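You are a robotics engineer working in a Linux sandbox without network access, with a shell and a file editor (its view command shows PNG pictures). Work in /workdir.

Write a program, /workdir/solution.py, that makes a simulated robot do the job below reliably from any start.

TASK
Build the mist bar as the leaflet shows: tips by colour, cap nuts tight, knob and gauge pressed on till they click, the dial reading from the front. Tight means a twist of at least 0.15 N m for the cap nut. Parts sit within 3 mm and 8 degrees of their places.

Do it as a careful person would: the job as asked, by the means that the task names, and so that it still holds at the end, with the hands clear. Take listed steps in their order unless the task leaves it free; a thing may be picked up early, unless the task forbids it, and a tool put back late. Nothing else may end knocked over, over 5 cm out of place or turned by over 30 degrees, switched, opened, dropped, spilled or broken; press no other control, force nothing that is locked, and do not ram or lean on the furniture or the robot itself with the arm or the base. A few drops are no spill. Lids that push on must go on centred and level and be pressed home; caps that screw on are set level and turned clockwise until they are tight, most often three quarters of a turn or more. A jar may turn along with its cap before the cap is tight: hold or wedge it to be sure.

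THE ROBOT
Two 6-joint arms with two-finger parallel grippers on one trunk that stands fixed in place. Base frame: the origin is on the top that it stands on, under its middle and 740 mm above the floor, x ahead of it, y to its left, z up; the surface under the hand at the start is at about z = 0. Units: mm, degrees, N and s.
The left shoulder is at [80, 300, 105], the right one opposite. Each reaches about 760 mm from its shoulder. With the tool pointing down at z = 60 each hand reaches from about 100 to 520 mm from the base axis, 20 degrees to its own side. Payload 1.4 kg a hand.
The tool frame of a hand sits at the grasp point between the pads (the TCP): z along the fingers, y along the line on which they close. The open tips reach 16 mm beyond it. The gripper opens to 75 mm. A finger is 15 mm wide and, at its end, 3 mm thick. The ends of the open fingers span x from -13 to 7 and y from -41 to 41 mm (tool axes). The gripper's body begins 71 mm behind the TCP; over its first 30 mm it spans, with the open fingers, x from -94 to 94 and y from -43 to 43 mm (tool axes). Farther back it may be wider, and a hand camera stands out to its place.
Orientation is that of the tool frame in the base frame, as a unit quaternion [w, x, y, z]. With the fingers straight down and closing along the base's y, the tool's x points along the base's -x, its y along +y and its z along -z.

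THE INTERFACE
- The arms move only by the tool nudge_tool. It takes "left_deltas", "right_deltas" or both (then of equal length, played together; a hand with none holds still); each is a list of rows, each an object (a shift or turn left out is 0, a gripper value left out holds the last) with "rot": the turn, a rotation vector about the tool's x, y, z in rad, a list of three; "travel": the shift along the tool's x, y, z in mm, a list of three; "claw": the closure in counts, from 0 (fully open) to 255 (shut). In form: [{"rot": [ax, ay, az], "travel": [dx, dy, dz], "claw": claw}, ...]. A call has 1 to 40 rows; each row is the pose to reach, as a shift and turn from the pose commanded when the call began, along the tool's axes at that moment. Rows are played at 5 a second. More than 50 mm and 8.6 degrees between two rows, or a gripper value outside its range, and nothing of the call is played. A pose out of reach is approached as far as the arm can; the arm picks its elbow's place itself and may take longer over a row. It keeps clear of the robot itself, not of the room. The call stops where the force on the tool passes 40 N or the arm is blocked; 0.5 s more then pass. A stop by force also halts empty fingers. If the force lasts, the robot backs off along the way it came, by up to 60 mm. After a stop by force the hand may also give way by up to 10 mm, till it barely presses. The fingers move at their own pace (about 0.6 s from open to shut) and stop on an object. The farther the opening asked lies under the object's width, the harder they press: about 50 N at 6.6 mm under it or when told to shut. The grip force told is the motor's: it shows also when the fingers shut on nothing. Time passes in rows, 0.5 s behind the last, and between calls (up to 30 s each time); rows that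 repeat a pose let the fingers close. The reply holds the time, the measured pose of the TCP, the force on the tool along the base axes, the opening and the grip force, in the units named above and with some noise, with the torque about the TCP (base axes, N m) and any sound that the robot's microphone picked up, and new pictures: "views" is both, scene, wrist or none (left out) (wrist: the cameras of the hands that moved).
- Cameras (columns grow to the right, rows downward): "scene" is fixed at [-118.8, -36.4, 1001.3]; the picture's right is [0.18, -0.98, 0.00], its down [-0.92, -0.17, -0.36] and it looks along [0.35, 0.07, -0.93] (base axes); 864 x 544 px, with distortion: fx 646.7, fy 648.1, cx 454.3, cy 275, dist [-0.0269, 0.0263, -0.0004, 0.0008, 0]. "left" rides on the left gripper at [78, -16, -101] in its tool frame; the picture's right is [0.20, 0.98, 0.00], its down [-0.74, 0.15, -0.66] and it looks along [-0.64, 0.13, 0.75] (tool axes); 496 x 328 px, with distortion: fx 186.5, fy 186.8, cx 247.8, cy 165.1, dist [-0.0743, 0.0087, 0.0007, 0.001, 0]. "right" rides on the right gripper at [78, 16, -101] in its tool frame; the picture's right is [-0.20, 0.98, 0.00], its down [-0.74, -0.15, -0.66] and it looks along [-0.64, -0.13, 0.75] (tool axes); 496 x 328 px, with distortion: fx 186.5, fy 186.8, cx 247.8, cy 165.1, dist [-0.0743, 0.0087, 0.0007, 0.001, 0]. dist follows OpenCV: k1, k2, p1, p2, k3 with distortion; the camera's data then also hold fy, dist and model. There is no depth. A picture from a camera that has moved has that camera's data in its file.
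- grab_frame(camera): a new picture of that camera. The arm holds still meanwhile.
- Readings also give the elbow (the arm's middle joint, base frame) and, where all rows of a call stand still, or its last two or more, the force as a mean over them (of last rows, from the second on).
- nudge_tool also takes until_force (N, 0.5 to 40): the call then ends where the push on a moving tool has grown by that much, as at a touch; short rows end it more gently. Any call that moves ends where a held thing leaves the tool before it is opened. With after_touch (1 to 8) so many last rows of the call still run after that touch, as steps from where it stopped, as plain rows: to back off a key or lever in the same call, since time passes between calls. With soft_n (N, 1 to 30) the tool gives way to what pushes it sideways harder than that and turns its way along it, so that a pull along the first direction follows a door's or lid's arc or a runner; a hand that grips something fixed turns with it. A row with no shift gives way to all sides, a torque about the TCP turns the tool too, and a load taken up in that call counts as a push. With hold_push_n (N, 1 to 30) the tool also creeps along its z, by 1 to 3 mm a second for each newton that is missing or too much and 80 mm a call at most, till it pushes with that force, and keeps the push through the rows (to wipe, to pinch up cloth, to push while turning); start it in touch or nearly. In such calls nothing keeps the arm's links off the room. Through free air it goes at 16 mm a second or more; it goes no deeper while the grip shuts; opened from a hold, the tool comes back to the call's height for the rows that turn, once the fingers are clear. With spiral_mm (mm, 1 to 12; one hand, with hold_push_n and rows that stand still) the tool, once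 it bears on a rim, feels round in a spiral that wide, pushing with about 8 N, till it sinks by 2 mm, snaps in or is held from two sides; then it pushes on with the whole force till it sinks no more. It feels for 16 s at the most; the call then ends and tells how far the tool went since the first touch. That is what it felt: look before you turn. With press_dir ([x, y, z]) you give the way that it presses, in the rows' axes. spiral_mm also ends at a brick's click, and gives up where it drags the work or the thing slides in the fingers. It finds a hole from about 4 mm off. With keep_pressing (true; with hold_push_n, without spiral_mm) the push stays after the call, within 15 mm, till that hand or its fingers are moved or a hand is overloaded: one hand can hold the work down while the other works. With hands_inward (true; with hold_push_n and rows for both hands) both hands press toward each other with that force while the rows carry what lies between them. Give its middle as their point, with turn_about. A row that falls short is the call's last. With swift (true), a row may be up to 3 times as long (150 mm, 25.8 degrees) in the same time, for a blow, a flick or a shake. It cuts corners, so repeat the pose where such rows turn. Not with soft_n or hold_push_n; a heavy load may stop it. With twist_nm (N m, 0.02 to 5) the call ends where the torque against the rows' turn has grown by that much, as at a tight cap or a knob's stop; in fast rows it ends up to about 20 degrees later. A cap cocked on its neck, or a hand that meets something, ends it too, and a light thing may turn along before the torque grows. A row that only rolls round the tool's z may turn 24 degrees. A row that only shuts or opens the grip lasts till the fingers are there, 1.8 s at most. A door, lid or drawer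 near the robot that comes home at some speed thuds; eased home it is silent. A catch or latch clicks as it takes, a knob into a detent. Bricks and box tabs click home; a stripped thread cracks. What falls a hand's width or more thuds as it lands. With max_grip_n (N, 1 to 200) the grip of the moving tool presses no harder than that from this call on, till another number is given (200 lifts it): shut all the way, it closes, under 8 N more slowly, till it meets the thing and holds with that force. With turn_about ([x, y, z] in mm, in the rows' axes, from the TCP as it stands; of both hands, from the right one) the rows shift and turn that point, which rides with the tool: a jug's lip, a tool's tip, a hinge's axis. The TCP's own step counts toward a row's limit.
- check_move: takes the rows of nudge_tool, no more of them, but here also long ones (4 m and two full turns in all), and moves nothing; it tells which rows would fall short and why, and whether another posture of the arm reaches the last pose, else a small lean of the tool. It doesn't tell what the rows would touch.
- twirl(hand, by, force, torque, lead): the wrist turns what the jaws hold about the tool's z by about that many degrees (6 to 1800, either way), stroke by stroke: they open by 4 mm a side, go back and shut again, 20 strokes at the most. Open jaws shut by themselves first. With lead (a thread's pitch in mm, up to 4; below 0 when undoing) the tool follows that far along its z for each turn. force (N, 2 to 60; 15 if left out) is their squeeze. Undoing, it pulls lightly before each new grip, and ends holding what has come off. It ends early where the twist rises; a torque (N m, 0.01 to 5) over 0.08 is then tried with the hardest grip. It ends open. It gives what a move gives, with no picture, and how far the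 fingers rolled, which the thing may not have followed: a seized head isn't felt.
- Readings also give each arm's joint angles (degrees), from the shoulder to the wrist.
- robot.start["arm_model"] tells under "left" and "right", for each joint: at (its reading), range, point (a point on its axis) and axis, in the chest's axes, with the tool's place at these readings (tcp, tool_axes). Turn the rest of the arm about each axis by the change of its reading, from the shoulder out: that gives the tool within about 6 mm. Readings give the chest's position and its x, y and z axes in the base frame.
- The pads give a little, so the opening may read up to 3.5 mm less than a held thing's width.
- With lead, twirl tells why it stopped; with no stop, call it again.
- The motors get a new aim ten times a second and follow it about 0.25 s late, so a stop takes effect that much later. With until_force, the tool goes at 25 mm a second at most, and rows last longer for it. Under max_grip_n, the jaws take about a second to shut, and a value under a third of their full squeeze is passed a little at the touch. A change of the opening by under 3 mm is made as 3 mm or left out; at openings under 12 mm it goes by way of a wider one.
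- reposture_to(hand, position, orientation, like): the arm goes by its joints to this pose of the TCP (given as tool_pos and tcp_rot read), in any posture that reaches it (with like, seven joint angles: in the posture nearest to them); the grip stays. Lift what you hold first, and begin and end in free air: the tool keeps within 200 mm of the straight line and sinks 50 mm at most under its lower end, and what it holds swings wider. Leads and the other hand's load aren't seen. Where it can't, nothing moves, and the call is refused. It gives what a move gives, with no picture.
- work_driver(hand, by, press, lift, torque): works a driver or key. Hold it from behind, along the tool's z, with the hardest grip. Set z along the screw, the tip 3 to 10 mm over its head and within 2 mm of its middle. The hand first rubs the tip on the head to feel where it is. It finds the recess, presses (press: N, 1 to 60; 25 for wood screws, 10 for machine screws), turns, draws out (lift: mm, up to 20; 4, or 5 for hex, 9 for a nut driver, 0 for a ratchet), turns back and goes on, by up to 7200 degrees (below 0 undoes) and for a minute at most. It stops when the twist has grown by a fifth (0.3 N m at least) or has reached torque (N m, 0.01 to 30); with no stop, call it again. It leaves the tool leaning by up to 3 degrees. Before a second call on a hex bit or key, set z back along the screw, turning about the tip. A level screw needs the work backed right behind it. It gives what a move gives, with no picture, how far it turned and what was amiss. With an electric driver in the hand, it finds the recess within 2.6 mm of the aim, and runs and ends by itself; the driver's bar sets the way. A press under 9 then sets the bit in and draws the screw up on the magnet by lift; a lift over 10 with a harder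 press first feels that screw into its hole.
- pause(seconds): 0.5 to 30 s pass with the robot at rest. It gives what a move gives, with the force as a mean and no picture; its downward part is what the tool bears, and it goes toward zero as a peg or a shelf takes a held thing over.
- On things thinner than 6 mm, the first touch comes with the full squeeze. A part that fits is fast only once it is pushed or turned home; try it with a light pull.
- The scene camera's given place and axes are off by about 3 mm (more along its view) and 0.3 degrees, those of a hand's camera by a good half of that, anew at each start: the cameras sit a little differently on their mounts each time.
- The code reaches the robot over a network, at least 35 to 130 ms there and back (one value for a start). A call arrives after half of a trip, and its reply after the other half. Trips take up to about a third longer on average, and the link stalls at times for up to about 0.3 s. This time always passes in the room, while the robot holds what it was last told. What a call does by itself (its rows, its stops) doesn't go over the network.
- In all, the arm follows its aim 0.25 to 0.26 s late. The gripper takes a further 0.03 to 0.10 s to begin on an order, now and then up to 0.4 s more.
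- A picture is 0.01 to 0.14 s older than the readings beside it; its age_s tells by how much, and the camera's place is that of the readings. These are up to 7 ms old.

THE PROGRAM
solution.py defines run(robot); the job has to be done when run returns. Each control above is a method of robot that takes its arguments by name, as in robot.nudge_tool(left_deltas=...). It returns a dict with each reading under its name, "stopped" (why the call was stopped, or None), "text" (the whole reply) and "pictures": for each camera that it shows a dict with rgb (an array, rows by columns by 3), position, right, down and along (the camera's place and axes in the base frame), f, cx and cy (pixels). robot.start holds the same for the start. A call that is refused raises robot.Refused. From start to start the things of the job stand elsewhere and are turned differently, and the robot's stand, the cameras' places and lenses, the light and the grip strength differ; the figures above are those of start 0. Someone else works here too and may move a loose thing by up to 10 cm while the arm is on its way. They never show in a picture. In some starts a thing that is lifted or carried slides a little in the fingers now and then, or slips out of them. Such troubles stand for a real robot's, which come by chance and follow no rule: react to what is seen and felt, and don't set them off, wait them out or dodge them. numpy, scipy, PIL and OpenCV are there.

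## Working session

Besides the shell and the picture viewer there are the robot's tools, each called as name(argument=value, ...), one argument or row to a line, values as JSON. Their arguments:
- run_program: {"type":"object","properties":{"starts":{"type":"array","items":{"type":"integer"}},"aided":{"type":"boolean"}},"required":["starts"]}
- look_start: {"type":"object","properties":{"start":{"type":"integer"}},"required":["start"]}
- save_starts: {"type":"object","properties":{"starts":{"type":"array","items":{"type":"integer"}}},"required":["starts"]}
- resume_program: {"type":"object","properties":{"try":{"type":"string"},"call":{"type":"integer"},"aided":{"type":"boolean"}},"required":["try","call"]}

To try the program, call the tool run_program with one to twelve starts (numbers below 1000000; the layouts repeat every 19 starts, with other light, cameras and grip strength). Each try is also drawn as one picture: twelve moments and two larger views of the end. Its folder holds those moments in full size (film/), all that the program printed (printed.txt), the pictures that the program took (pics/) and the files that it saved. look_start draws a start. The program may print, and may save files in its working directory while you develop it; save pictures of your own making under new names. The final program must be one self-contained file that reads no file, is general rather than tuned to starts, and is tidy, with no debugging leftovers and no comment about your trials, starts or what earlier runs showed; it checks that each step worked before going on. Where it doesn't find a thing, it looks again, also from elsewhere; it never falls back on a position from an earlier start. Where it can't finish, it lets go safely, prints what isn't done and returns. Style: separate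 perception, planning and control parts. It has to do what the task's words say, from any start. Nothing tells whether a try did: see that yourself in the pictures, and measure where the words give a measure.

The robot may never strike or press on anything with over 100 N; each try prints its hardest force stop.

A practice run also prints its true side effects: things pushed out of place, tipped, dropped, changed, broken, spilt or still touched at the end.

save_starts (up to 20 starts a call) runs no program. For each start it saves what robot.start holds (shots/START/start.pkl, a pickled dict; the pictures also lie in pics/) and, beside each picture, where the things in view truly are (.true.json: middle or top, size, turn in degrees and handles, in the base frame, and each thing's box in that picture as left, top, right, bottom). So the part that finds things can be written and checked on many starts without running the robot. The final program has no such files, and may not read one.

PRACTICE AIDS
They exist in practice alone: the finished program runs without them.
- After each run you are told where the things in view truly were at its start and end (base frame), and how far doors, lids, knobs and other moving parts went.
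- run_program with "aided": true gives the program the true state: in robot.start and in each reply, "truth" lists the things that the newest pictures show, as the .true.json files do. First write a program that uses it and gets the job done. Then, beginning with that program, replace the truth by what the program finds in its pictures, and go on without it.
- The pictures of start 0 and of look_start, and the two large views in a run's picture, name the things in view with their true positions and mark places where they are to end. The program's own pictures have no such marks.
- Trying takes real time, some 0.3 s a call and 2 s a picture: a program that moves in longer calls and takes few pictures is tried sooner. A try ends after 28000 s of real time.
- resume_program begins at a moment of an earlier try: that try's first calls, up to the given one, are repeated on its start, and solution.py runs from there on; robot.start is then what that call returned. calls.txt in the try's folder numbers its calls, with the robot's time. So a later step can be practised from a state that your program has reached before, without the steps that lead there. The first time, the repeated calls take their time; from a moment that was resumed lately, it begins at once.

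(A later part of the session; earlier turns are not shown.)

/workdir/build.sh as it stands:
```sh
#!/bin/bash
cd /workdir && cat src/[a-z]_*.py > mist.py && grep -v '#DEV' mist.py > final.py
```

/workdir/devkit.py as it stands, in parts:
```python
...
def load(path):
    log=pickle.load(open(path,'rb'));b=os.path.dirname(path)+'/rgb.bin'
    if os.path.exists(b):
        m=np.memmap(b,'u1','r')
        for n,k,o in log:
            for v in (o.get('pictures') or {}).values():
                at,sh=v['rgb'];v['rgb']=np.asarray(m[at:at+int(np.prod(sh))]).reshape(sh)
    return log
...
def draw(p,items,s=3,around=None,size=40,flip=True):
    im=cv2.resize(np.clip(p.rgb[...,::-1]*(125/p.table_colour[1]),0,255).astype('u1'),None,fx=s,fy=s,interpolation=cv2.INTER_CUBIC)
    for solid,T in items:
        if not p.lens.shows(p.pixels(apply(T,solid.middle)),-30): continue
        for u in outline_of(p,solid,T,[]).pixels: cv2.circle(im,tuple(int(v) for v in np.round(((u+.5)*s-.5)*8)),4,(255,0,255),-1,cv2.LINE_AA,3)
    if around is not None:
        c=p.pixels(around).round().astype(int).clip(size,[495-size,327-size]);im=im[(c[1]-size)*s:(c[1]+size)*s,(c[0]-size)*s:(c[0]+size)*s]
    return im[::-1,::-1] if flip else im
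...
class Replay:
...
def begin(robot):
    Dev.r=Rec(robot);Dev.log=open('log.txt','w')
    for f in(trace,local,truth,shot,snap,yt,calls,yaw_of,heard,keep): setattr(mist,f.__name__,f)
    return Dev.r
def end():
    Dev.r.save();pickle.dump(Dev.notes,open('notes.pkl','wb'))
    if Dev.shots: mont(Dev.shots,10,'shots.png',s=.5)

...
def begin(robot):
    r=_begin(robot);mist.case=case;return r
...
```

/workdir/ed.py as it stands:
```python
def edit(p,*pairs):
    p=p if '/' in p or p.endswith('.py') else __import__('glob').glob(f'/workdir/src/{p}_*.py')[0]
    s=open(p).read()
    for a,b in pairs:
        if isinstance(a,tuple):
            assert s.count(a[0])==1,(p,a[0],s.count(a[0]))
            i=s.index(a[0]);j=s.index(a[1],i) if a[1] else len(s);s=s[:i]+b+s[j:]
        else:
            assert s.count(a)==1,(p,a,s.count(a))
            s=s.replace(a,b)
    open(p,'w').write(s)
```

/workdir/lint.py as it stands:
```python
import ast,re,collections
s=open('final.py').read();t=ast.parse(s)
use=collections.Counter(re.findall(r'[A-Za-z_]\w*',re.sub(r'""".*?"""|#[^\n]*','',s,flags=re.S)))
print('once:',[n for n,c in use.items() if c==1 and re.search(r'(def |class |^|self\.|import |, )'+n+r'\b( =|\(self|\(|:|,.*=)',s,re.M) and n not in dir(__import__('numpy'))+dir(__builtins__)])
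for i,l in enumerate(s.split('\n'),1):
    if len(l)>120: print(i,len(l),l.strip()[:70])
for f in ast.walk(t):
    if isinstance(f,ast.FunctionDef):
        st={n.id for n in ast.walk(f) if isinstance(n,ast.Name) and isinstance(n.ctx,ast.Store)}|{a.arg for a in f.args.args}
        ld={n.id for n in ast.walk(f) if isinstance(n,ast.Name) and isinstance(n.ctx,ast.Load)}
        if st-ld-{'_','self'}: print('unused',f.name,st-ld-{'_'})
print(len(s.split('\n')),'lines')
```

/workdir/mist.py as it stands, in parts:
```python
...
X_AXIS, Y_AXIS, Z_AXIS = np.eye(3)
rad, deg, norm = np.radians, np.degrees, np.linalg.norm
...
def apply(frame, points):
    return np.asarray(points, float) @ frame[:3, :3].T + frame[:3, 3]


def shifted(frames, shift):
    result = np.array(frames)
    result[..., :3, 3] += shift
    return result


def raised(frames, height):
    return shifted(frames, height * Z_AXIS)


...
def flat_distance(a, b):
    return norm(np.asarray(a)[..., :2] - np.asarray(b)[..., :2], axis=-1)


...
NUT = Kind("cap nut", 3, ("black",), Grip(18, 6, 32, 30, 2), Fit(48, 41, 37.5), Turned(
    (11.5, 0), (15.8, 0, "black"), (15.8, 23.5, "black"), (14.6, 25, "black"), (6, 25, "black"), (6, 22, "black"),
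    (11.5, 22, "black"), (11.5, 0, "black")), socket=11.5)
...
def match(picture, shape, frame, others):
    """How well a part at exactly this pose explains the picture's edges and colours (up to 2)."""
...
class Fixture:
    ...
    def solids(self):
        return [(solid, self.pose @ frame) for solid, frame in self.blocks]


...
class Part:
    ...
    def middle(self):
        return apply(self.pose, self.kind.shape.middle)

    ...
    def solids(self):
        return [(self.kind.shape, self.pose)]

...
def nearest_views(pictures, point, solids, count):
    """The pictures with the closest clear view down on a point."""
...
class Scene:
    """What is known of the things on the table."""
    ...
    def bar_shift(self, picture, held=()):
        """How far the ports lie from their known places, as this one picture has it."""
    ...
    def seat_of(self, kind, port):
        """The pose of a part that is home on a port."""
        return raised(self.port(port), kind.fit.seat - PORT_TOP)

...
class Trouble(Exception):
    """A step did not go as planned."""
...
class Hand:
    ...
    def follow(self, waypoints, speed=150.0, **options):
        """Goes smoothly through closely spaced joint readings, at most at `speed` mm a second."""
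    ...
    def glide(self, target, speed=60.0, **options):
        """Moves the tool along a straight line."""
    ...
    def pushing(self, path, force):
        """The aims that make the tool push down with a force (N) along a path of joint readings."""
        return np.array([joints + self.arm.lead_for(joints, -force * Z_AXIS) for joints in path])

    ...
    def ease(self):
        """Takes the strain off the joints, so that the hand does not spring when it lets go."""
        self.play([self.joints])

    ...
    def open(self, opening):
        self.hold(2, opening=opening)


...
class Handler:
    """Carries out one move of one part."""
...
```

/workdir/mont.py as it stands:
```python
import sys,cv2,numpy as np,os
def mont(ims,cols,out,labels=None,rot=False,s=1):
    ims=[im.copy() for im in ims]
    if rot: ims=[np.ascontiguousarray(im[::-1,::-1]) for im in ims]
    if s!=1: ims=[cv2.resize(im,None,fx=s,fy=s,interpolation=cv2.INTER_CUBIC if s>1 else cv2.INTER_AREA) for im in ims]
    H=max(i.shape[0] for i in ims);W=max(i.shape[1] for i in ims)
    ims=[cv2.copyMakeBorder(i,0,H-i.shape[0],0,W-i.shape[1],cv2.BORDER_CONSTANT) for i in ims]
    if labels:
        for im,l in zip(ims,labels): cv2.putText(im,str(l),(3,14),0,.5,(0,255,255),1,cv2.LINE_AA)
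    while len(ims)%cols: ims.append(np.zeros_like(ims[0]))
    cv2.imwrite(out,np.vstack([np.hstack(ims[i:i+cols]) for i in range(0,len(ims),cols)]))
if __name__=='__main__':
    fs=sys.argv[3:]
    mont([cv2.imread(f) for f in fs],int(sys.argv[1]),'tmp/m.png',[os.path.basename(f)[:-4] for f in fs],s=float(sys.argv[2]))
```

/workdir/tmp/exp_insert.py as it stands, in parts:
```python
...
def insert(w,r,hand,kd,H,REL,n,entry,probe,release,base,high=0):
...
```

```bash
cd /workdir; awk '/^cap nut 2/{f=1} f{n++; print} n>150{exit}' runs/042_start57/log.txt | grep -v "propped\|hover\|track\|floor\|take tries\|slip?" | cut -c1-150 | head -64; grep -a -B3 -m1 "^cap nut 2" runs/042_start57/log.txt | cut -c1-150
```

```text
cap nut 2 left -60/10 -90/10 cost 1.3 [251.91 -32.57  12.5 ] -> [376.4  40.7  37.5] call 179
  closed 31.0 mid [-0.46  0.26 17.08] T(0.5 1.2 0.5) t0 z0-25
  carry -90/10 193
TROUBLE forced 194
  carry -60/10 199
  put down 1.43 [0. 0. 1.] T(0.6 0.6 0.5) t0 z0-25
LOOK AGAIN 207
   seen_on 1.49 0.92 -0.9
   seen_on 1.38 0.88 -0.6
   seen_on 1.47 0.89 -1.1
   seen_on 1.46 0.90 -0.7
cap nut 2 right 60/10 0/10 cost 1.8 [276.31  34.36  12.5 ] -> [376.4  40.7  37.5] call 234
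  closed 30.7 mid [-1.77 -0.53 16.95] T(0.1 -1.9 0.5) t0 z0-25
  carry 0/10 252
  depth 4.6 T(-2.5 0.6 1.1) t0 z43-68
  STOP stopped in row 1 (right hand): the held thing left the tool; the commanded pose is now the 259
TROUBLE the right hand was stopped in row 1 (right hand): the held thing left the tool; the commanded pose is now the measured one 259
LOOK AGAIN 262
   seen_on 1.42 0.90 5.1
   seen_on 1.42 0.88 5.5
   seen_on 1.50 0.89 4.2
   seen_on 1.36 0.88 5.2
cap nut 2 left -60/10 -60/10 cost 3.3 [223.17 -15.43  12.5 ] -> [376.4  40.7  37.5] call 286
  closed 31.0 mid [-2.39  0.31 16.7 ] T(0.8 0.9 0.5) t0 z0-25
  carry -60/10 298
  depth -16.2 T(0.3 -0.6 2.1) t0 z43-68
  depth -16.1 T(0.3 -0.6 2.1) t0 z43-68
   rim z -18.2 then (-21.4 -6.4 -4.9) T(-21.8 -7.1 -10.3) t0 z43-68
  depth -2.8 T(0.3 -0.6 2.1) t0 z43-68
   rim z -4.0 then (-14.5 -1.4 -0.1) T(-16.9 -2.6 -5.5) t0 z43-68
  depth 1.2 T(0.3 -0.6 2.1) t0 z43-68
   rim z 0.4 then (-11.6 -0.3 0.0) T(-15.7 -1.5 -5.1) t0 z43-68
TROUBLE the cap nut does not drop onto its thread 338
  carry -60/10 343
  put down 1.42 [0. 0. 1.] T(-0.8 0.1 0.5) t0 z0-25
LOOK AGAIN 351
   seen_on 1.46 0.89 5.3
   seen_on 1.51 0.92 4.8
   seen_on 1.52 0.90 5.0
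   seen_on 1.48 0.90 5.5
cap nut 2 left -60/10 -120/10 cost 4.7 [241.57   5.81  12.5 ] -> [376.4  40.7  37.5] call 376
  closed 31.0 mid [-1.43  0.31 15.81] T(0.8 0.9 0.5) t0 z0-25
  carry -120/10 390
  depth -16.9 T(-0.5 -1.9 2.3) t0 z43-68
  depth -16.8 T(-0.5 -1.9 2.3) t0 z43-68
   rim z -17.9 then (-12.6 -8.0 -4.9) T(-12.3 -9.0 -10.4) t0 z43-68
  depth -5.0 T(-0.5 -1.9 2.3) t0 z43-68
   rim z -5.9 then (-16.8 -1.5 -1.4) T(-16.6 -2.9 -6.9) t0 z43-68
  depth -0.9 T(-0.5 -1.9 2.3) t0 z43-68
   rim z -1.3 then (-18.1 -1.9 -0.0) T(-17.9 -3.3 -5.5) t0 z43-68
TROUBLE the cap nut does not drop onto its thread 430
  carry -45/10 435
  put down 1.39 [0. 0. 1.] T(-0.4 1.0 0.5) t0 z0-25
LOOK AGAIN 443
   seen_on 1.48 0.91 5.3
   seen_on 1.39 0.87 5.0
   seen_on 1.39 0.93 4.7
   seen_on 1.38 0.89 5.0
cap nut 2 right 60/10 0/10 cost 5.6 [253.01  49.48  12.5 ] -> [376.4  40.7  37.5] call 466
  closed 31.0 mid [-1.84 -0.18 16.97] T(0.9 -1.2 0.5) t0 z0-25
  carry 0/10 480
  depth -15.6 T(-1.6 1.4 2.3) t0 z43-68
  depth -16.0 T(-1.6 1.4 2.3) t0 z43-68
   rim z -17.4 then (-18.2 -3.0 -4.1) T(-18.6 -2.2 -9.6) t0 z43-68
  sunk 0 0.5 tips 65.1 T(-1.9 0.5 -0.4) t2 z57-75
  home? T(-1.4 1.4 0.1) t0 z57-75 yaw 116
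   seen_on 1.26 0.83 -2.6
cap nut 2 left -60/10 -90/10 cost 1.3 [251.91 -32.57  12.5 ] -> [376.4  40.7  37.5] call 179
```

```bash
cd /workdir; python - <<'EOF'
import devkit,numpy as np
log=devkit.load('runs/042_start57/log.pkl')
for i in range(252,263):
    n,k,o=log[i]
    side='right'
    print(i,n,len(k.get(side+'_deltas',[])),o[side+'_tool_pos'],o[side+'_width'],o[side+'_grip_force'],o[side+'_force'],o[side+'_ft_torque'],[r.get('claw') for r in k.get(side+'_deltas',[])][:1],o['stopped'],[(t['centre'],t['yaw']) for t in o.get('truth',[]) if t['name']=='cap nut' and t['centre'][2]>30])
print(log[259][2]['text'][:600])
EOF
grep -a -h "left the tool" runs/0[34]*/log.txt | grep -a TROUBLE | wc -l; for d in runs/03[2-9]* runs/04*; do [ -f $d/log.txt ] && awk -v d=$d '/^[a-z ]+ [0-4] (left|right)/{m=$1" "$2} /TROUBLE.*left the tool/{print d, m, $7,$8,$9, "| prev:", substr(p,1,60)} !/STOP/{p=$0}' $d/log.txt; done
```

```text
252 nudge_tool 0 [366.2, 56.1, 109.5] 30.7 27.1 [1.3, 3.0, 0.2] [-0.02, 0.02, 0.01] [] None [([374.0, 39.0, 90.0], -157.0)]
253 nudge_tool 0 [367.4, 57.1, 111.6] 30.7 28.3 [-0.5, 0.4, 0.4] [0.02, 0.02, -0.02] [] None [([375.0, 40.0, 93.0], -157.0)]
254 nudge_tool 0 [367.9, 57.4, 90.0] 30.7 27.7 [3.3, 3.2, 2.0] [-0.02, 0.02, -0.03] [] None [([375.0, 40.0, 71.0], -157.0)]
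255 nudge_tool 0 [367.4, 58.4, 87.5] 30.7 27.2 [1.4, 2.6, 0.5] [-0.01, 0.05, 0.01] [] None [([376.0, 41.0, 68.0], -157.0)]
256 nudge_tool 0 [366.9, 57.6, 78.5] 30.7 27.6 [-0.3, -0.8, 2.8] [-0.02, -0.02, -0.01] [] None [([375.0, 40.0, 61.0], -157.0)]
257 nudge_tool 0 [369.7, 36.5, 76.3] 22.8 29.2 [5.6, 4.1, 5.4] [0.03, 0.04, -0.08] [] None [([377.0, 40.0, 55.0], -141.0)]
258 nudge_tool 0 [368.0, 27.7, 78.2] 0.0 38.7 [0.1, 0.3, 0.7] [-0.01, 0.07, 0.02] [] stopped in row 1 (right hand): the held thing left the tool; the commanded pose is now the measured one [([377.0, 40.0, 55.0], -141.0)]
259 nudge_tool 0 [367.9, 27.8, 78.2] 0.0 38.4 [1.1, 0.4, -0.4] [-0.04, 0.01, 0.0] [] None [([377.0, 40.0, 55.0], -141.0)]
260 nudge_tool 0 [367.9, 27.8, 78.2] 0.0 39.0 [0.6, -0.5, 0.4] [-0.06, 0.01, -0.01] [] None [([377.0, 40.0, 55.0], -141.0)]
261 nudge_tool 0 [369.5, 29.1, 103.2] 0.0 38.5 [-1.8, -2.4, -1.7] [0.04, 0.01, 0.0] [] None [([377.0, 40.0, 55.0], -141.0)]
262 nudge_tool 0 [188.4, -273.5, 118.3] 0.0 38.5 [0.5, 1.2, -0.5] [0.05, -0.02, 0.0] [] None [([377.0, 40.0, 55.0], -141.0)]
time_s: 574.7
left_tool_pos: [227.9, 359.9, 140.1]
left_tcp_rot: [-0.013, -0.154, 0.988, 0.022]
left_force: [0.1, 0.3, 0.5]
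left_mean force: [0.01, 0.06, 0.11]
left_ft_torque: [-0.02, 0.02, -0.02]
left_width: 0.0
left_grip_force: 28.7
left_joint angles: [-17.3, -9.8, 0.0, 110.4, 80.6, 92.6, 0.5]
left_elbow: [35.9, 292.9, 365.0]
right_tool_pos: [367.9, 27.8, 78.2]
right_tcp_rot: [0.072, -0.692, 0.717, 0.03]
right_force: [1.1, 0.4, -0.4]
right_mean force: [0.17, 0.14, 0.28]
right_ft_torque: [-0.04, 0.01, 0.0]
right_width: 0.0
right_grip_force: 38.4
right_joint angles: [49.3, 41.8, 0.0, 57.4, 72.
11
runs/032_start20 gauge 4 in row 5 | prev:    slip? 1.29/1.29 [-0.06 -0.01  0.16] -0 T(2.0 -1.4 -0.2) t
runs/032_start24 gauge 4 in row 5 | prev:    slip? 1.31/1.31 [-0.12  0.01  0.31] -0 T(1.4 0.9 0.6) t0 
runs/033_start27 gauge 4 in row 6 | prev:   closed 39.0 mid [ 0.2  -0.18 18.05] T(2.2 -3.3 0.2) t0 z0-
runs/035_start43 gauge 4 in row 6 | prev:   closed 39.2 mid [ 0.52 -0.42 17.63] T(0.7 0.5 0.3) t0 z0-3
runs/037_start47 seal 2 in row 1 | prev:    rim z 0.9 then (1.7 -4.2 0.1) T(0.3 -1.2 0.2) t1 z62-66
runs/037_start48 spool 0 in row 6 | prev:   closed 12.9 mid [-2.08 -0.26 15.96] T(3.0 0.4 -1.5) t90 z-
runs/041_start53 gauge 4 in row 6 | prev:   closed 39.3 mid [11.   -0.17 10.4 ] T(0.4 -0.1 -0.0) t90 z
runs/041_start53 gauge 4 in row 6 | prev:   closed 39.1 mid [ 8.11 -0.25  5.14] T(-0.6 -0.7 -0.0) t90 
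runs/041_start55 seal 2 in row 2 | prev:   take tries 1 miss [-0.03 -0.35  0.31]
runs/041_start56 gauge 4 in row 5 | prev:    slip? 1.43/1.43 [-0.81 -0.2   0.67] 0 T(0.8 2.5 0.7) t89 
runs/042_start57 cap nut in row 1 | prev:   depth 4.6 T(-2.5 0.6 1.1) t0 z43-68
```

```bash
cd /workdir; cat > q2.py <<'EOF'
import devkit,numpy as np,glob,re,pickle,sys
for d in sorted(sum((glob.glob('runs/'+g) for g in sys.argv[1:]),[])):
    try: log=pickle.load(open(d+'/log.pkl','rb'));L=open(d+'/log.txt',errors='ignore').read().split('\n')
    except Exception: continue
    side=None;out=[]
    for l in L:
        m=re.match(r'^([a-z ]+) [0-4] (left|right)',l)
        if m: kind,side=m.groups()
        m=re.match(r'^  carry (\S+) (\d+)',l)
        if m and kind=='cap nut':
            c=int(m[2])
            for i in range(c,min(c+9,len(log))):
                n,k,o=log[i];rows=k.get(side+'_deltas',[])
                if rows and np.linalg.norm(rows[-1]['rot'])>1.2:
                    def nut(o):
                        T=[t for t in o.get('truth',[]) if t['name']=='cap nut' and t['centre'][2]>30]
                        return min(T,key=lambda t:np.linalg.norm(np.array(t['centre'])-o[side+'_tool_pos'])) if T else None
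                    a,b=nut(log[i-1][2]),nut(o)
                    if a and b: out.append('%s z%d>%d dy%d w%.0f'%(m[1].split('/')[1],a['centre'][2],b['centre'][2],(b['yaw']-a['yaw']+180)%360-180,o[side+'_width']))
                    break
    print(d[5:],' | '.join(out[:4]))
EOF
python q2.py '03[2-5]*' '04*'
```

```text
032_start19 
032_start20 
032_start21 
032_start22 
032_start23 
032_start24 
032_start25 
032_start26 
033_start27 
033_start28 
033_start29 
033_start30 
034_start31 
034_start32 
034_start33 
034_start34 
034_start35 
034_start36 
034_start37 
034_start38 
035_start39 
035_start40 
035_start41 
035_start42 
035_start43 
035_start44 
040_start47 
041_start53 
041_start54 
041_start55 
041_start56 
042_start57 
042_start58 
```

```bash
cd /workdir; python - <<'EOF'
import pickle,numpy as np
log=pickle.load(open('runs/042_start57/log.pkl','rb'))
for i in range(251,259):
    n,k,o=log[i];print(i,n,{a:(b if not isinstance(b,list) else (len(b),b[-1])) for a,b in k.items()})
EOF
grep -n "class Rec" -A16 devkit.py
```

```text
251 nudge_tool {'views': 'wrist', 'hand': 'right'}
252 nudge_tool {'views': 'wrist', 'hand': 'right'}
253 nudge_tool {'views': 'wrist', 'hand': 'right'}
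254 nudge_tool {'views': 'wrist', 'hand': 'right'}
255 nudge_tool {'views': 'wrist', 'hand': 'right'}
256 nudge_tool {'views': 'none', 'hand': 'right'}
257 nudge_tool {'views': 'none', 'hand': 'right'}
258 nudge_tool {'views': 'none', 'hand': 'right'}
8:class Rec:
9-    def __init__(s,robot): s.r=robot;s.start=robot.start;s.log=[];s.Refused=robot.Refused;s.f=open('rgb.bin','wb');s.note('start',{},robot.start)
10-    def note(s,name,k,o):
11-        o=dict(o)
12-        if o.get('pictures'):
13-            o['pictures']={c:dict(v) for c,v in o['pictures'].items()}
14-            for v in o['pictures'].values():
15-                a=np.ascontiguousarray(v['rgb']);v['rgb']=(s.f.tell(),a.shape);s.f.write(a.tobytes())
16-        s.log.append((name,k,o))
17-    def __getattr__(s,name):
18-        def f(**k):
19-            if len(s.log)>Dev.cap: raise SystemError('too many calls')
20-            o=getattr(s.r,name)(**k);s.note(name,{a:b for a,b in k.items() if 'deltas' not in a}|{'hand':k.get('hand') or ('left' if 'left_deltas' in k else 'right')},o);return o
21-        return f
22-    def save(s,name='log.pkl'): s.f.close();pickle.dump(s.log,open(name,'wb'))
23-    def truth(s): return merged_truth(s.log)
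24-def load(path):
```

```bash
cd /workdir; sed -i "s/n,k,o=log\[i\];rows=k.get(side+'_deltas',\[\])/n,k,o=log[i];j=side+'_joint angles'/; s/if rows and np.linalg.norm(rows\[-1\]\['rot'\])>1.2:/if abs(o[j][6]-log[i-1][2][j][6])>50:/" q2.py; python q2.py '03[2-5]*' '04*'
```

```text
032_start19 0 z55>55 dy3 w31 | 10 z61>55 dy54 w31 | 9 z60>55 dy17 w31
032_start20 10 z61>55 dy60 w31 | 10 z60>55 dy35 w30 | 0 z61>55 dy71 w30
032_start21 0 z60>55 dy21 w30 | 0 z61>55 dy43 w31 | 0 z72>55 dy93 w31
032_start22 0 z61>55 dy26 w31 | 0 z66>55 dy81 w31 | 0 z55>55 dy3 w31
032_start23 15 z65>57 dy90 w31 | 10 z61>55 dy23 w31 | 1 z66>55 dy51 w31
032_start24 10 z61>61 dy89 w30 | 11 z61>55 dy19 w31 | 11 z60>55 dy21 w31 | 0 z60>55 dy23 w31
032_start25 0 z55>55 dy3 w31 | 10 z61>55 dy36 w31 | 10 z61>55 dy29 w30
032_start26 10 z60>55 dy14 w28 | 10 z60>55 dy18 w31 | 0 z61>55 dy22 w30
033_start27 
033_start28 0 z60>55 dy61 w31
033_start29 
033_start30 0 z55>55 dy2 w31
034_start31 0 z61>55 dy44 w30 | 10 z63>55 dy21 w31 | 0 z55>55 dy3 w31
034_start32 0 z61>55 dy73 w31 | 0 z61>55 dy73 w31 | 0 z61>61 dy89 w31
034_start33 0 z55>55 dy3 w31 | 10 z60>55 dy44 w31 | 10 z60>55 dy5 w31
034_start34 10 z61>55 dy38 w30 | 10 z55>55 dy3 w31 | 0 z60>55 dy19 w31
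034_start35 -1 z61>55 dy45 w31 | 0 z60>55 dy31 w31 | 0 z61>61 dy89 w31 | 0 z61>60 dy90 w31
034_start36 10 z60>55 dy29 w31 | 0 z61>55 dy63 w31 | 0 z60>55 dy25 w30
034_start37 0 z61>55 dy82 w31 | 0 z61>55 dy65 w30 | 0 z59>55 dy3 w30
034_start38 0 z61>55 dy40 w31 | 10 z61>55 dy39 w31 | 10 z61>60 dy90 w30
035_start39 10 z61>55 dy14 w30 | 10 z61>55 dy52 w31 | 0 z61>55 dy7 w31
035_start40 1 z60>55 dy20 w30 | 0 z61>55 dy62 w30 | 1 z60>55 dy12 w31
035_start41 0 z60>55 dy17 w31 | 0 z60>55 dy62 w31 | 0 z55>55 dy3 w31
035_start42 10 z61>55 dy67 w30 | 10 z65>55 dy10 w31 | 0 z60>55 dy28 w31
035_start43 10 z60>55 dy8 w31 | 10 z66>55 dy21 w31 | 0 z61>55 dy55 w31
035_start44 0 z60>55 dy53 w31 | 0 z61>55 dy46 w31 | 10 z61>55 dy26 w31
040_start47 
041_start53 
041_start54 11 z61>55 dy68 w31
041_start55 10 z60>55 dy19 w31
041_start56 0 z55>55 dy4 w29
042_start57 10 z101>100 dy30 w31 | 10 z61>55 dy16 w23 | 10 z81>80 dy89 w31 | 10 z81>81 dy90 w31
042_start58 10 z101>99 dy75 w31 | 10 z60>55 dy19 w31
```

```bash
cd /workdir; python - <<'EOF'
from ed import edit
edit('i',
 ('''        hand.follow(hand.pushing(stroke, 2))
''','''        with contextlib.suppress(Stopped):  # once it has caught, it turns no further back
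            hand.follow(hand.pushing(stroke, 2), twist_nm=self.NUT_TORQUE)
'''))
edit('f',
 ('''        parts = [part for part in self.scene.loose if part.kind is kind]
        choices =''','''        parts = [part for part in self.scene.loose if part.kind is kind]
        parts = [part for part in parts if stands_over(part, goals[0])] or parts
        choices ='''),
 ('''class Planner:
''','''def stands_over(part, goal):
    """Whether a part is on its port already, though not yet home."""
    return flat_distance(part.middle, goal[:3, 3]) < 5


class Planner:
'''))
edit('j',('move.part.kind is NUT and flat_distance(move.part.middle, move.goal[:3, 3]) < 5','move.part.kind is NUT and stands_over(move.part, move.goal)'))
EOF
./build.sh; python lint.py; cat > dev_nut.py <<'EOF'
import sys
sys.path.insert(0,'/workdir')
import devkit,mist,numpy as np
from mist import *
def run(robot):
    r=devkit.begin(robot)
    steps=mist.leaflet_steps;mist.leaflet_steps=lambda c:[s for s in steps(c) if s[1] in (1,2,3)]
    st=Handler.screw_tight;once=[1]
    def m(s,stroke,least):
        if once: once.pop();s.hand.ease();s.hand.open(45);s.hand.glide(raised(s.hand.tool,24),60);raise Trouble('forced')
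        return st(s,stroke,least)
    Handler.screw_tight=m
    try: mist.run(r)
    finally: devkit.end()
EOF
cp dev_nut.py solution.py
```

```text
once: ['run']
2515 lines
```

run_program(
  starts=[57,26,59,60],
  aided=true,
)

```text
start 57: the program ran to its end; ended at 1819 s after 905 calls; force stops 0; side effects: none; picture: runs/043_start57/film.png
truly, at the start (base frame, mm): green strainer middle [447.0, 53.0, 18.0], turned 67.0 degrees; black seal middle [138.0, 180.0, 14.0], turned -104.0 degrees; red spray tip middle [247.0, -274.0, 13.0], turned -104.0 degrees; green strainer middle [157.0, 232.0, 8.0], turned 3.0 degrees; black seal middle [124.0, 127.0, 14.0], turned -104.0 degrees; yellow spray tip middle [274.0, -187.0, 13.0], turned 83.0 degrees; green strainer middle [334.0, 148.0, 18.0], turned -13.0 degrees; black seal middle [110.0, 74.0, 14.0], turned -104.0 degrees; blue spray tip middle [260.0, -221.0, 13.0], turned -104.0 degrees; brass valve spool middle [188.0, -139.0, 19.0], turned 89.0 degrees; cap nut middle [277.0, 121.0, 13.0], turned -172.0 degrees; cap nut middle [277.0, 33.0, 13.0], turned -97.0 degrees; cap nut middle [252.0, -33.0, 13.0], turned 89.0 degrees; orange valve knob middle [387.0, 363.0, 9.0], turned 127.0 degrees; pressure gauge middle [309.0, -274.0, 23.0], turned -104.0 degrees; tip board middle [291.0, -229.0, 7.0], turned -104.0 degrees
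truly, at the end (base frame, mm): red spray tip middle [377.0, 100.0, 66.0], turned -20.0 degrees; yellow spray tip middle [376.0, 40.0, 66.0], turned 82.0 degrees; brass valve spool middle [188.0, -139.0, 19.0], turned 89.0 degrees; cap nut middle [377.0, 100.0, 51.0], turned -178.0 degrees; cap nut middle [377.0, 40.0, 51.0], turned -168.0 degrees; orange valve knob middle [387.0, 363.0, 9.0], turned 127.0 degrees; pressure gauge middle [309.0, -274.0, 23.0], turned -104.0 degrees; tip board middle [291.0, -229.0, 7.0], turned -104.0 degrees; strainer board middle [149.0, 120.0, 9.0], turned -105.0 degrees; leaflet middle [576.0, 98.0, 133.0], turned -89.0 degrees
Trying again, as forced.
Trying again, as the cap nut does not drop onto its thread.
Trying again, as the cap nut does not drop onto its thread.
Trying again, as the cap nut is not where it was.

start 26: the program ran to its end; ended at 1174 s after 642 calls; force stops 0; side effects: none; picture: runs/043_start26/film.png
truly, at the start (base frame, mm): green strainer middle [107.0, 180.0, 18.0], turned -64.0 degrees; black seal middle [232.0, 195.0, 14.0], turned -90.0 degrees; red spray tip middle [319.0, -384.0, 13.0], turned -112.0 degrees; green strainer middle [362.0, 184.0, 18.0], turned -144.0 degrees; black seal middle [232.0, 140.0, 14.0], turned -90.0 degrees; yellow spray tip middle [211.0, -136.0, 9.0], turned 85.0 degrees; green strainer middle [82.0, 113.0, 18.0], turned -75.0 degrees; blue spray tip middle [355.0, -333.0, 13.0], turned -68.0 degrees; brass valve spool middle [221.0, -239.0, 19.0], turned -146.0 degrees; cap nut middle [295.0, -1.0, 13.0], turned -99.0 degrees; cap nut middle [270.0, -59.0, 13.0], turned 16.0 degrees; cap nut middle [296.0, -198.0, 13.0], turned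 -112.0 degrees; orange valve knob middle [427.0, 153.0, 9.0], turned 162.0 degrees; pressure gauge middle [381.0, -393.0, 23.0], turned -112.0 degrees; tip board middle [369.0, -345.0, 7.0], turned -112.0 degrees; strainer board middle [258.0, 140.0, 9.0], turned -90.0 degrees
truly, at the end (base frame, mm): green strainer middle [377.0, -60.0, 44.0], turned 157.0 degrees; red spray tip middle [377.0, 0.0, 66.0], turned -101.0 degrees; black seal middle [377.0, -61.0, 55.0], turned -87.0 degrees; yellow spray tip middle [377.0, -61.0, 66.0], turned 67.0 degrees; green strainer middle [377.0, -120.0, 44.0], turned 5.0 degrees; black seal middle [378.0, -120.0, 55.0], turned -82.0 degrees; blue spray tip middle [377.0, -120.0, 66.0], turned -56.0 degrees; brass valve spool middle [221.0, -239.0, 19.0], turned -146.0 degrees; cap nut middle [377.0, 0.0, 51.0], turned -168.0 degrees; cap nut middle [377.0, -60.0, 51.0], turned -31.0 degrees; cap nut middle [377.0, -120.0, 51.0], turned -73.0 degrees; orange valve knob middle [427.0, 153.0, 9.0], turned 162.0 degrees; pressure gauge middle [381.0, -393.0, 23.0], turned -112.0 degrees; tip board middle [369.0, -345.0, 7.0], turned -112.0 degrees; strainer board middle [258.0, 140.0, 9.0], turned -90.0 degrees
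Trying again, as forced.

start 59: the program ran to its end; ended at 1201 s after 657 calls; force stops 0; side effects: none; picture: runs/043_start59/film.png
truly, at the start (base frame, mm): green strainer middle [224.0, 445.0, 18.0], turned 172.0 degrees; black seal middle [171.0, 293.0, 14.0], turned -86.0 degrees; green strainer middle [281.0, 72.0, 18.0], turned 92.0 degrees; black seal middle [175.0, 238.0, 14.0], turned -86.0 degrees; yellow spray tip middle [155.0, -169.0, 13.0], turned -65.0 degrees; green strainer middle [399.0, 184.0, 18.0], turned -116.0 degrees; black seal middle [179.0, 183.0, 14.0], turned -86.0 degrees; brass valve spool middle [262.0, 33.0, 19.0], turned -176.0 degrees; cap nut middle [222.0, 103.0, 13.0], turned 81.0 degrees; cap nut middle [193.0, 44.0, 13.0], turned -98.0 degrees; cap nut middle [183.0, -43.0, 13.0], turned -111.0 degrees; orange valve knob middle [402.0, 328.0, 9.0], turned 136.0 degrees; leaflet middle [511.0, -75.0, 133.0], turned -99.0 degrees; tip board middle [207.0, -206.0, 7.0], turned -65.0 degrees; strainer board middle [201.0, 240.0, 9.0], turned -86.0 degrees
truly, at the end (base frame, mm): red spray tip middle [327.0, 100.0, 66.0], turned 52.0 degrees; green strainer middle [327.0, -20.0, 44.0], turned 77.0 degrees; yellow spray tip middle [326.0, 40.0, 66.0], turned -131.0 degrees; black seal middle [327.0, -20.0, 55.0], turned -32.0 degrees; blue spray tip middle [327.0, -19.0, 66.0], turned 164.0 degrees; brass valve spool middle [262.0, 33.0, 19.0], turned -176.0 degrees; cap nut middle [327.0, 40.0, 51.0], turned 66.0 degrees; cap nut middle [327.0, 100.0, 51.0], turned -134.0 degrees; cap nut middle [327.0, -20.0, 51.0], turned -103.0 degrees; orange valve knob middle [402.0, 328.0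, 9.0], turned 136.0 degrees; pressure gauge middle [249.0, -231.0, 23.0], turned -65.0 degrees; strainer board middle [201.0, 240.0, 9.0], turned -86.0 degrees; tip board middle [207.0, -206.0, 7.0], turned -65.0 degrees; leaflet middle [511.0, -75.0, 133.0], turned -99.0 degrees
Trying again, as forced.

start 60: the program ran to its end; ended at 1097 s after 627 calls; force stops 0; side effects: none; picture: runs/043_start60/film.png
truly, at the start (base frame, mm): green strainer middle [140.0, 105.0, 18.0], turned 82.0 degrees; red spray tip middle [282.0, -473.0, 13.0], turned -96.0 degrees; green strainer middle [129.0, -39.0, 18.0], turned 82.0 degrees; black seal middle [230.0, 71.0, 14.0], turned -101.0 degrees; yellow spray tip middle [294.0, -364.0, 13.0], turned -96.0 degrees; green strainer middle [133.0, 147.0, 18.0], turned 0.0 degrees; black seal middle [219.0, 17.0, 14.0], turned -101.0 degrees; blue spray tip middle [288.0, -418.0, 13.0], turned -96.0 degrees; brass valve spool middle [174.0, -210.0, 19.0], turned 177.0 degrees; cap nut middle [241.0, -65.0, 13.0], turned 37.0 degrees; cap nut middle [261.0, -152.0, 13.0], turned -139.0 degrees; cap nut middle [312.0, -243.0, 13.0], turned -90.0 degrees; orange valve knob middle [397.0, 112.0, 9.0], turned 27.0 degrees; pressure gauge middle [343.0, -465.0, 23.0], turned -96.0 degrees; leaflet middle [534.0, -223.0, 133.0], turned -96.0 degrees; tip board middle [320.0, -422.0, 7.0], turned -96.0 degrees
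truly, at the end (base frame, mm): red spray tip middle [377.0, -100.0, 66.0], turned 20.0 degrees; yellow spray tip middle [377.0, -160.0, 66.0], turned -109.0 degrees; blue spray tip middle [377.0, -220.0, 66.0], turned -51.0 degrees; brass valve spool middle [174.0, -210.0, 19.0], turned 177.0 degrees; cap nut middle [377.0, -160.0, 51.0], turned -1.0 degrees; cap nut middle [377.0, -100.0, 51.0], turned 153.0 degrees; cap nut middle [377.0, -220.0, 51.0], turned -154.0 degrees; orange valve knob middle [397.0, 112.0, 9.0], turned 27.0 degrees; pressure gauge middle [341.0, -464.0, 23.0], turned -99.0 degrees; tip board middle [320.0, -422.0, 7.0], turned -96.0 degrees; strainer board middle [255.0, 66.0, 9.0], turned -101.0 degrees; leaflet middle [534.0, -223.0, 133.0], turned -96.0 degrees
Trying again, as forced.
```

```bash
cd /workdir; python q2.py '043*'; awk '/^cap nut [23]/{f=1} f{n++; print} n>250{exit}' runs/043_start57/log.txt | grep -v "propped\|hover\|track\|floor\|take tries\|stroke\|turned\|seen_on" | cut -c1-130 | head -70
```

```text
043_start26 0 z66>66 dy89 w31
043_start57 0 z61>55 dy58 w31 | 0 z81>80 dy89 w31 | 0 z81>81 dy88 w31 | 10 z55>55 dy0 w41
043_start59 0 z61>60 dy89 w31
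043_start60 0 z60>55 dy59 w31 | 0 z55>55 dy0 w40
cap nut 2 left -60/10 -90/10 cost 1.3 [229.48 -31.28  12.5 ] -> [376.49  40.72  37.5 ] call 682
TROUBLE the cap nut is not where it was 687
LOOK AGAIN 692
cap nut 2 right 60/10 0/10 cost 1.8 [276.7   33.99  12.5 ] -> [376.49  40.72  37.5 ] call 718
  closed 30.7 mid [-2.22 -0.27 16.25] T(0.7 -1.4 0.5) t0 z0-25
   slip? 1.49/1.49 [-0.71 -0.14  0.93] 0 T(-0.4 -2.0 0.3) t1 z26-52
   slip? 1.50/1.50 [-0.47 -0.07  0.73] 0 T(-2.4 -1.4 1.4) t1 z88-114
  carry 0/10 731
  STOP stopped in row 7 (right hand): the torque grew by the amount asked; the commanded pose is  737
  depth 6.6 T(-1.8 -2.6 1.2) t0 z43-68
  STOP stopped in row 8 (right hand): the torque grew by the amount asked; the commanded pose is  802
  STOP stopped in row 5 (right hand): the torque grew by the amount asked; the commanded pose is  807
  home? T(-1.1 0.6 1.0) t0 z38-63 yaw -168
cap nut 3 right 45/10 0/10 cost 1.2 [310.4 -49.8  12.5] -> [376.53 -19.28  37.5 ] call 811
  closed 31.2 mid [-3.32 -0.58 16.32] T(0.6 -1.0 0.5) t0 z0-25
   slip? 1.46/1.46 [-0.42  0.02  0.57] 0 T(0.1 -0.8 1.0) t0 z28-53
   slip? 1.48/1.48 [-0.23  0.01  0.51] 0 T(-1.0 -0.8 1.6) t0 z90-115
  carry 0/10 824
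  STOP stopped in row 5 (right hand): the torque grew by the amount asked; the commanded pose is  830
  depth 6.5 T(-1.0 -2.0 1.5) t0 z43-68
  STOP stopped in row 7 (right hand): the torque grew by the amount asked; the commanded pose is  895
   short lag 4.3 31.0 yaw 19
  home? T(-1.3 0.3 1.0) t0 z38-63 yaw 18
```

```bash
cd /workdir; awk '/^cap nut 1/{f=1} /^cap nut 2/{exit} f{n++; print}' runs/043_start57/log.txt | grep -v "propped\|hover\|track\|floor\|take tries\|stroke\|turned\|slip?" | cut -c1-130 | head -70; for s in 26 59 60; do echo == $s; grep -a "^cap nut\|depth\|TROUBLE" runs/043_start$s/log.txt | cut -c1-100; done
```

```text
cap nut 1 left -45/0 -90/0 cost 0.5 [276.34 122.3   12.5 ] -> [376.46 100.72  37.5 ] call 367
  closed 31.0 mid [-2.22 -0.05 15.27] T(-0.3 -0.9 0.5) t0 z0-25
  carry -90/0 380
  STOP stopped in row 13 (left hand): the torque grew by the amount asked; the commanded pose is  386
  depth 7.5 T(-0.4 -0.9 2.0) t0 z43-68
TROUBLE forced 389
LOOK AGAIN 394
   seen_on 0.79 0.55 5.8
   seen_on 0.51 0.37 -1.1
   seen_on 0.59 0.40 4.0
   seen_on 0.55 0.39 7.9
cap nut 1 left -60/0 -60/0 cost 1.5 [251.87 -32.39  12.5 ] -> [376.46 100.72  37.5 ] call 417
  closed 31.0 mid [-2.18  0.33 14.95] T(1.2 1.2 0.5) t0 z0-25
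  carry -60/0 431
  depth -16.6 T(0.0 0.4 2.2) t0 z43-68
  depth -16.5 T(0.1 0.4 2.2) t0 z43-68
   rim z -18.6 then (-12.5 -7.6 -5.0) T(-13.0 -8.2 -10.4) t0 z43-68
  depth -3.6 T(0.1 0.4 2.2) t0 z43-68
   rim z -4.9 then (-9.1 -2.1 -0.1) T(-11.1 -2.9 -5.6) t0 z43-68
  depth -0.1 T(0.1 0.3 2.2) t0 z43-68
   rim z -1.0 then (-7.9 -1.2 -0.1) T(-10.6 -2.2 -5.5) t0 z43-68
TROUBLE the cap nut does not drop onto its thread 471
  carry -60/0 476
  put down 1.3 [0. 0. 1.] T(1.1 0.2 0.5) t0 z0-25
LOOK AGAIN 484
   seen_on 0.94 0.58 -0.6
   seen_on 0.75 0.52 0.5
   seen_on 0.80 0.50 6.3
   seen_on 0.65 0.44 -0.6
cap nut 1 left -60/0 -120/0 cost 2.8 [211.48   0.38  12.5 ] -> [376.46 100.72  37.5 ] call 511
  closed 31.0 mid [-2.2   0.33 15.48] T(1.0 -0.4 0.5) t0 z0-25
  carry -120/0 524
  depth -16.6 T(-0.8 -2.3 2.2) t0 z43-68
  depth -16.4 T(-0.8 -2.3 2.2) t0 z43-68
   rim z -17.9 then (-6.4 -3.4 -4.6) T(-6.1 -4.6 -10.0) t0 z43-68
  depth -3.3 T(-0.8 -2.3 2.2) t0 z43-68
   rim z -3.9 then (-9.2 -1.3 -0.1) T(-9.5 -2.6 -5.6) t0 z43-68
  depth 0.4 T(-0.8 -2.3 2.2) t0 z43-68
   rim z -0.1 then (-9.3 0.2 -0.0) T(-9.7 -1.2 -5.5) t0 z43-68
TROUBLE the cap nut does not drop onto its thread 564
  carry -60/0 569
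  put down 1.3 [0. 0. 1.] T(0.9 -0.2 0.5) t0 z0-25
LOOK AGAIN 577
   seen_on 1.30 0.90 4.9
   seen_on 1.52 0.92 4.9
   seen_on 1.48 0.89 4.9
   seen_on 1.46 0.84 4.5
cap nut 1 left 15/0 -30/0 cost 7.2 [376.46 100.72  54.49] -> [376.46 100.72  37.5 ] call 601
  STOP stopped in row 7 (left hand): the torque grew by the amount asked; the commanded pose is n 673
  STOP stopped in row 4 (left hand): the torque grew by the amount asked; the commanded pose is n 678
  home? T(-1.3 -0.0 1.0) t0 z38-63 yaw -178
   seen_on 1.39 0.85 0.3
== 26
cap nut 1 right 45/10 0/10 cost 1.3 [294.45  -2.17  12.5 ] -> [376.24  -0.65  37.5 ] call 324
  depth 6.9 T(0.3 -1.6 2.2) t0 z43-68
TROUBLE forced 345
cap nut 1 left -45/10 -90/10 cost 1.6 [376.24  -0.65  54.48] -> [376.24  -0.65  37.5 ] call 373
cap nut 2 right 45/10 -15/10 cost 1.3 [269.89 -59.85  12.5 ] -> [376.38 -60.65  37.5 ] call 453
  depth 6.6 T(-0.7 0.6 2.4) t0 z43-68
cap nut 3 right 15/0 -15/0 cost 0.2 [ 295.07 -198.66   12.5 ] -> [ 376.53 -120.65   37.5 ] call 547
  depth -2.7 T(-3.3 -2.7 13.3) t1 z53-79
  depth 7.4 T(-1.9 -0.2 2.3) t0 z43-68
== 59
cap nut 1 left -60/0 -75/0 cost 0.2 [191.64  43.39  12.5 ] -> [325.74 100.06  37.5 ] call 329
  depth 6.5 T(0.2 -0.7 1.9) t0 z43-68
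TROUBLE forced 354
cap nut 1 left -30/0 -105/0 cost 2.5 [325.74 100.06  54.63] -> [325.74 100.06  37.5 ] call 382
cap nut 2 left -45/0 -90/0 cost 0.2 [221.07 102.16  12.5 ] -> [325.95  40.07  37.5 ] call 464
  depth 7.1 T(-0.2 -0.6 1.2) t0 z43-68
cap nut 3 right 60/0 0/0 cost 0.3 [181.55 -42.98  12.5 ] -> [326.15 -19.93  37.5 ] call 560
  depth 0.9 T(1.2 1.9 6.6) t1 z48-73
  depth 5.8 T(-0.8 0.9 1.6) t0 z43-68
== 60
cap nut 1 right 30/0 -15/0 cost 0.2 [ 260.73 -152.55   12.5 ] -> [376.28 -99.96  37.5 ] call 311
  depth 6.1 T(0.7 -1.5 1.9) t0 z43-68
TROUBLE forced 332
cap nut 1 right 60/0 15/0 cost 2.7 [376.28 -99.96  54.98] -> [376.28 -99.96  37.5 ] call 359
cap nut 2 right 60/0 -15/0 cost 0.3 [240.3  -65.33  12.5 ] -> [ 376.34 -159.96   37.5 ] call 440
  depth 6.1 T(-1.0 -0.2 1.8) t0 z43-68
cap nut 3 right 15/0 -30/0 cost 1.1 [ 311.4  -243.44   12.5 ] -> [ 376.41 -219.96   37.5 ] call 533
  depth 3.9 T(-1.0 -1.2 1.9) t0 z43-68
```

```bash
cd /workdir; grep -n "^def draw" -A12 devkit.py; sed -n 104,119p devkit.py; cat zq.py | head -30
```

```text
49:def draw(p,items,s=3,around=None,size=40,flip=True):
50-    im=cv2.resize(np.clip(p.rgb[...,::-1]*(125/p.table_colour[1]),0,255).astype('u1'),None,fx=s,fy=s,interpolation=cv2.INTER_CUBIC)
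51-    for solid,T in items:
52-        if not p.lens.shows(p.pixels(apply(T,solid.middle)),-30): continue
53-        for u in outline_of(p,solid,T,[]).pixels: cv2.circle(im,tuple(int(v) for v in np.round(((u+.5)*s-.5)*8)),4,(255,0,255),-1,cv2.LINE_AA,3)
54-    if around is not None:
55-        c=p.pixels(around).round().astype(int).clip(size,[495-size,327-size]);im=im[(c[1]-size)*s:(c[1]+size)*s,(c[0]-size)*s:(c[0]+size)*s]
56-    return im[::-1,::-1] if flip else im
57-def rim_fit(items):
58-    """items: (picture, shape, frame, others); prints dr,dz per rim"""
59-    from collections import defaultdict
60-    A=defaultdict(list)
61-    for p,sh,F,oth in items:
class Replay:
    Refused=RuntimeError
    def __init__(s,path): s.log=load(path);s.start=s.log[0][2];s.i=0
    def __getattr__(s,name):
        def f(**k):
            s.i+=1;assert s.log[s.i][0]==name,(s.i,name,s.log[s.i][0]);return s.log[s.i][2]
        return f
def calibrated(path,n=27):
    log,hands,pics=replay(path);sv=[p for p in pics if p.call<n]
    sc=Scene([h.arm for h in hands.values()]);sc.calibrate(sv);sc.find_fixtures(sv);sc.find_parts(sv);sc.refine_calibration(sv)
    return log,hands,{p.call:p for p in pics},sc

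class Dev: r=None;log=None;shots=[];cap=2600;notes=[]
def trace(*a): print(*[x for x in a if x is not None],file=Dev.log,flush=True)
def local(hand,v):
    y=unit(hand.tool[:3,1]*(1,1,0));x=np.cross(y,Z_AXIS);return '(%.1f %.1f %.1f)'%(v@x,v@y,v[2])
# gauge search in all look-agains: score at the true place vs. what is found
import sys
from zc import *
mist.trace=mist.truth=lambda *a:None
def true_part(t,sc,pics):
    c=np.array(t['centre'])-(1.3,.3,0);sol=sc.solids();best=None
    for yaw in rad(np.arange(0,360,15)) if 5<t['tilt']<175 else [0]:
        R=turn(yaw*Z_AXIS)@turn(rad(t['tilt'])*Y_AXIS);p=Part(GAUGE,pose(c,R)@pose(-GAUGE.shape.middle))
        p=located(p,nearest_views(pics,c,sol,5),sol,3)
        if best is None or p.score>best.score: best=p
    return best
if __name__=='__main__':
  ims=[]
  for a in sys.argv[1:]:
    run,_,cs=a.partition(':')
    for lo in list(map(int,cs.split(','))) if cs else looks(run):
        sc,pics,T=again(run,lo)
        if sum(map(len,sc.stacks))<14: continue
        t=[t for t in T if 'gauge' in t['name']];t0=time.time();sc.find_fixtures(pics);sc.find_parts(pics);dt=time.time()-t0;f=[p for p in sc.loose if p.kind is GAUGE]
        if not t: print(run,lo,'no truth');continue
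        t=t[0];e=norm(f[0].middle-t['centre']) if f else 999;L=deg(np.arccos(f[0].axis[2])) if f else 0
        if e<5.5 and abs(L-t['tilt'])<14 and not cs: continue
        sc.loose=[];g=true_part(t,sc,pics)
        print(run,lo,'%.0fs'%dt,'truth',t['centre'],t['tilt'],'score there %.2f'%g.score,'views',[int(norm(v.eye-g.middle)) for v in nearest_views(pics,g.middle,sc.solids(),5)],'| found',f and '%s L%d %.2f'%(f[0].middle.round(),L,f[0].score),flush=True)
        for v in nearest_views(pics,g.middle,sc.solids(),2): ims.append(draw(v,g.solids(),3,g.middle,40))
  if ims: mont(ims,8,'tmp/m.png',s=.8)
```

```bash
cd /workdir; cat > q3.py <<'EOF'
import sys,os,pickle
sys.path.insert(0,'/workdir')
import devkit,mist,numpy as np,cv2
from mist import *
from mont import mont
os.chdir('/workdir/tmp')
import dev_nut
ims=[];lab=[]
fo=Scene.find_on
def f(s,port,kind,pics):
    seat=s.seat_of(kind,port);sol=s.solids()
    print('loose',[(p.kind.name,p.middle.round(),round(p.score,2)) for p in s.loose])
    for v in nearest_views(pics,apply(seat,kind.shape.top*Z_AXIS),sol,4):
        sh=s.bar_shift(v,[(kind.shape,seat)]);print(sh.round(1),int(norm(v.eye-seat[:3,3])),v.table_colour)
        ims.append(devkit.draw(v,[(kind.shape,shifted(seat,sh+(0,0,5)))],3,seat[:3,3]+(0,0,15),40))
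    pickle.dump((s,pics),open('/workdir/tmp/q3_%d.pkl'%len(ims),'wb'))
    if len(ims)>=12: mont(ims,4,'/workdir/tmp/m.png');sys.exit()
    return fo(s,port,kind,pics)
Scene.find_on=f
dev_nut.run(devkit.Replay('/workdir/runs/043_start57/log.pkl'))
EOF
OMP_NUM_THREADS=1 python q3.py 2>&1 | tail -30 | cut -c1-400
```

```text
Trying again, as forced.
loose [('gauge', array([ 308., -274.,   23.]), 1.8), ('knob', array([385., 365.,   9.]), 1.71), ('cap nut', array([277.,  34.,  13.]), 1.49), ('cap nut', array([252., -32.,  13.]), 1.4), ('spool', array([ 187., -138.,   19.]), 1.2), ('cap nut', array([ 604., -527.,   16.]), 1.11)]
[ 0.7 -0.  -0.6] 232 [ 74. 105.  89.]
[ 0.7 -0.2  0.3] 265 [ 73. 104.  88.]
[ 0.9 -0.4  0. ] 281 [ 77. 106.  85.]
[ 1.9 -0.1  0.8] 300 [ 73. 103.  88.]
Trying again, as the cap nut does not drop onto its thread.
loose [('gauge', array([ 308., -273.,   23.]), 1.79), ('knob', array([384., 364.,   9.]), 1.7), ('cap nut', array([276.,  34.,  13.]), 1.38), ('cap nut', array([211.,   0.,  13.]), 1.37), ('spool', array([ 188., -138.,   19.]), 1.17), ('cap nut', array([408., 109.,  16.]), 1.14)]
[-0.2  0.4  0.2] 202 [ 75. 107.  90.]
[-0.9  0.7  0.4] 229 [ 80. 113.  96.]
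[ 0.1  0.1 -0.6] 234 [ 75. 105.  89.]
[-0.2 -0.3 -0.4] 237 [ 74.  102.5  82. ]
Trying again, as the cap nut does not drop onto its thread.
loose [('gauge', array([ 307., -274.,   23.]), 1.76), ('knob', array([383., 364.,   9.]), 1.72), ('cap nut', array([276.,  34.,  12.]), 1.42), ('cap nut', array([229., -31.,  12.]), 1.37), ('spool', array([ 187., -139.,   19.]), 1.31)]
[-0.1  0.9  0.3] 247 [ 72. 103.  87.]
[0.1 0.2 1.1] 250 [ 84. 118. 101.]
[-1.   1.1  0.3] 251 [ 78. 110.  93.]
[-0.5  0.1 -0.6] 339 [ 80. 113.  96.]
```

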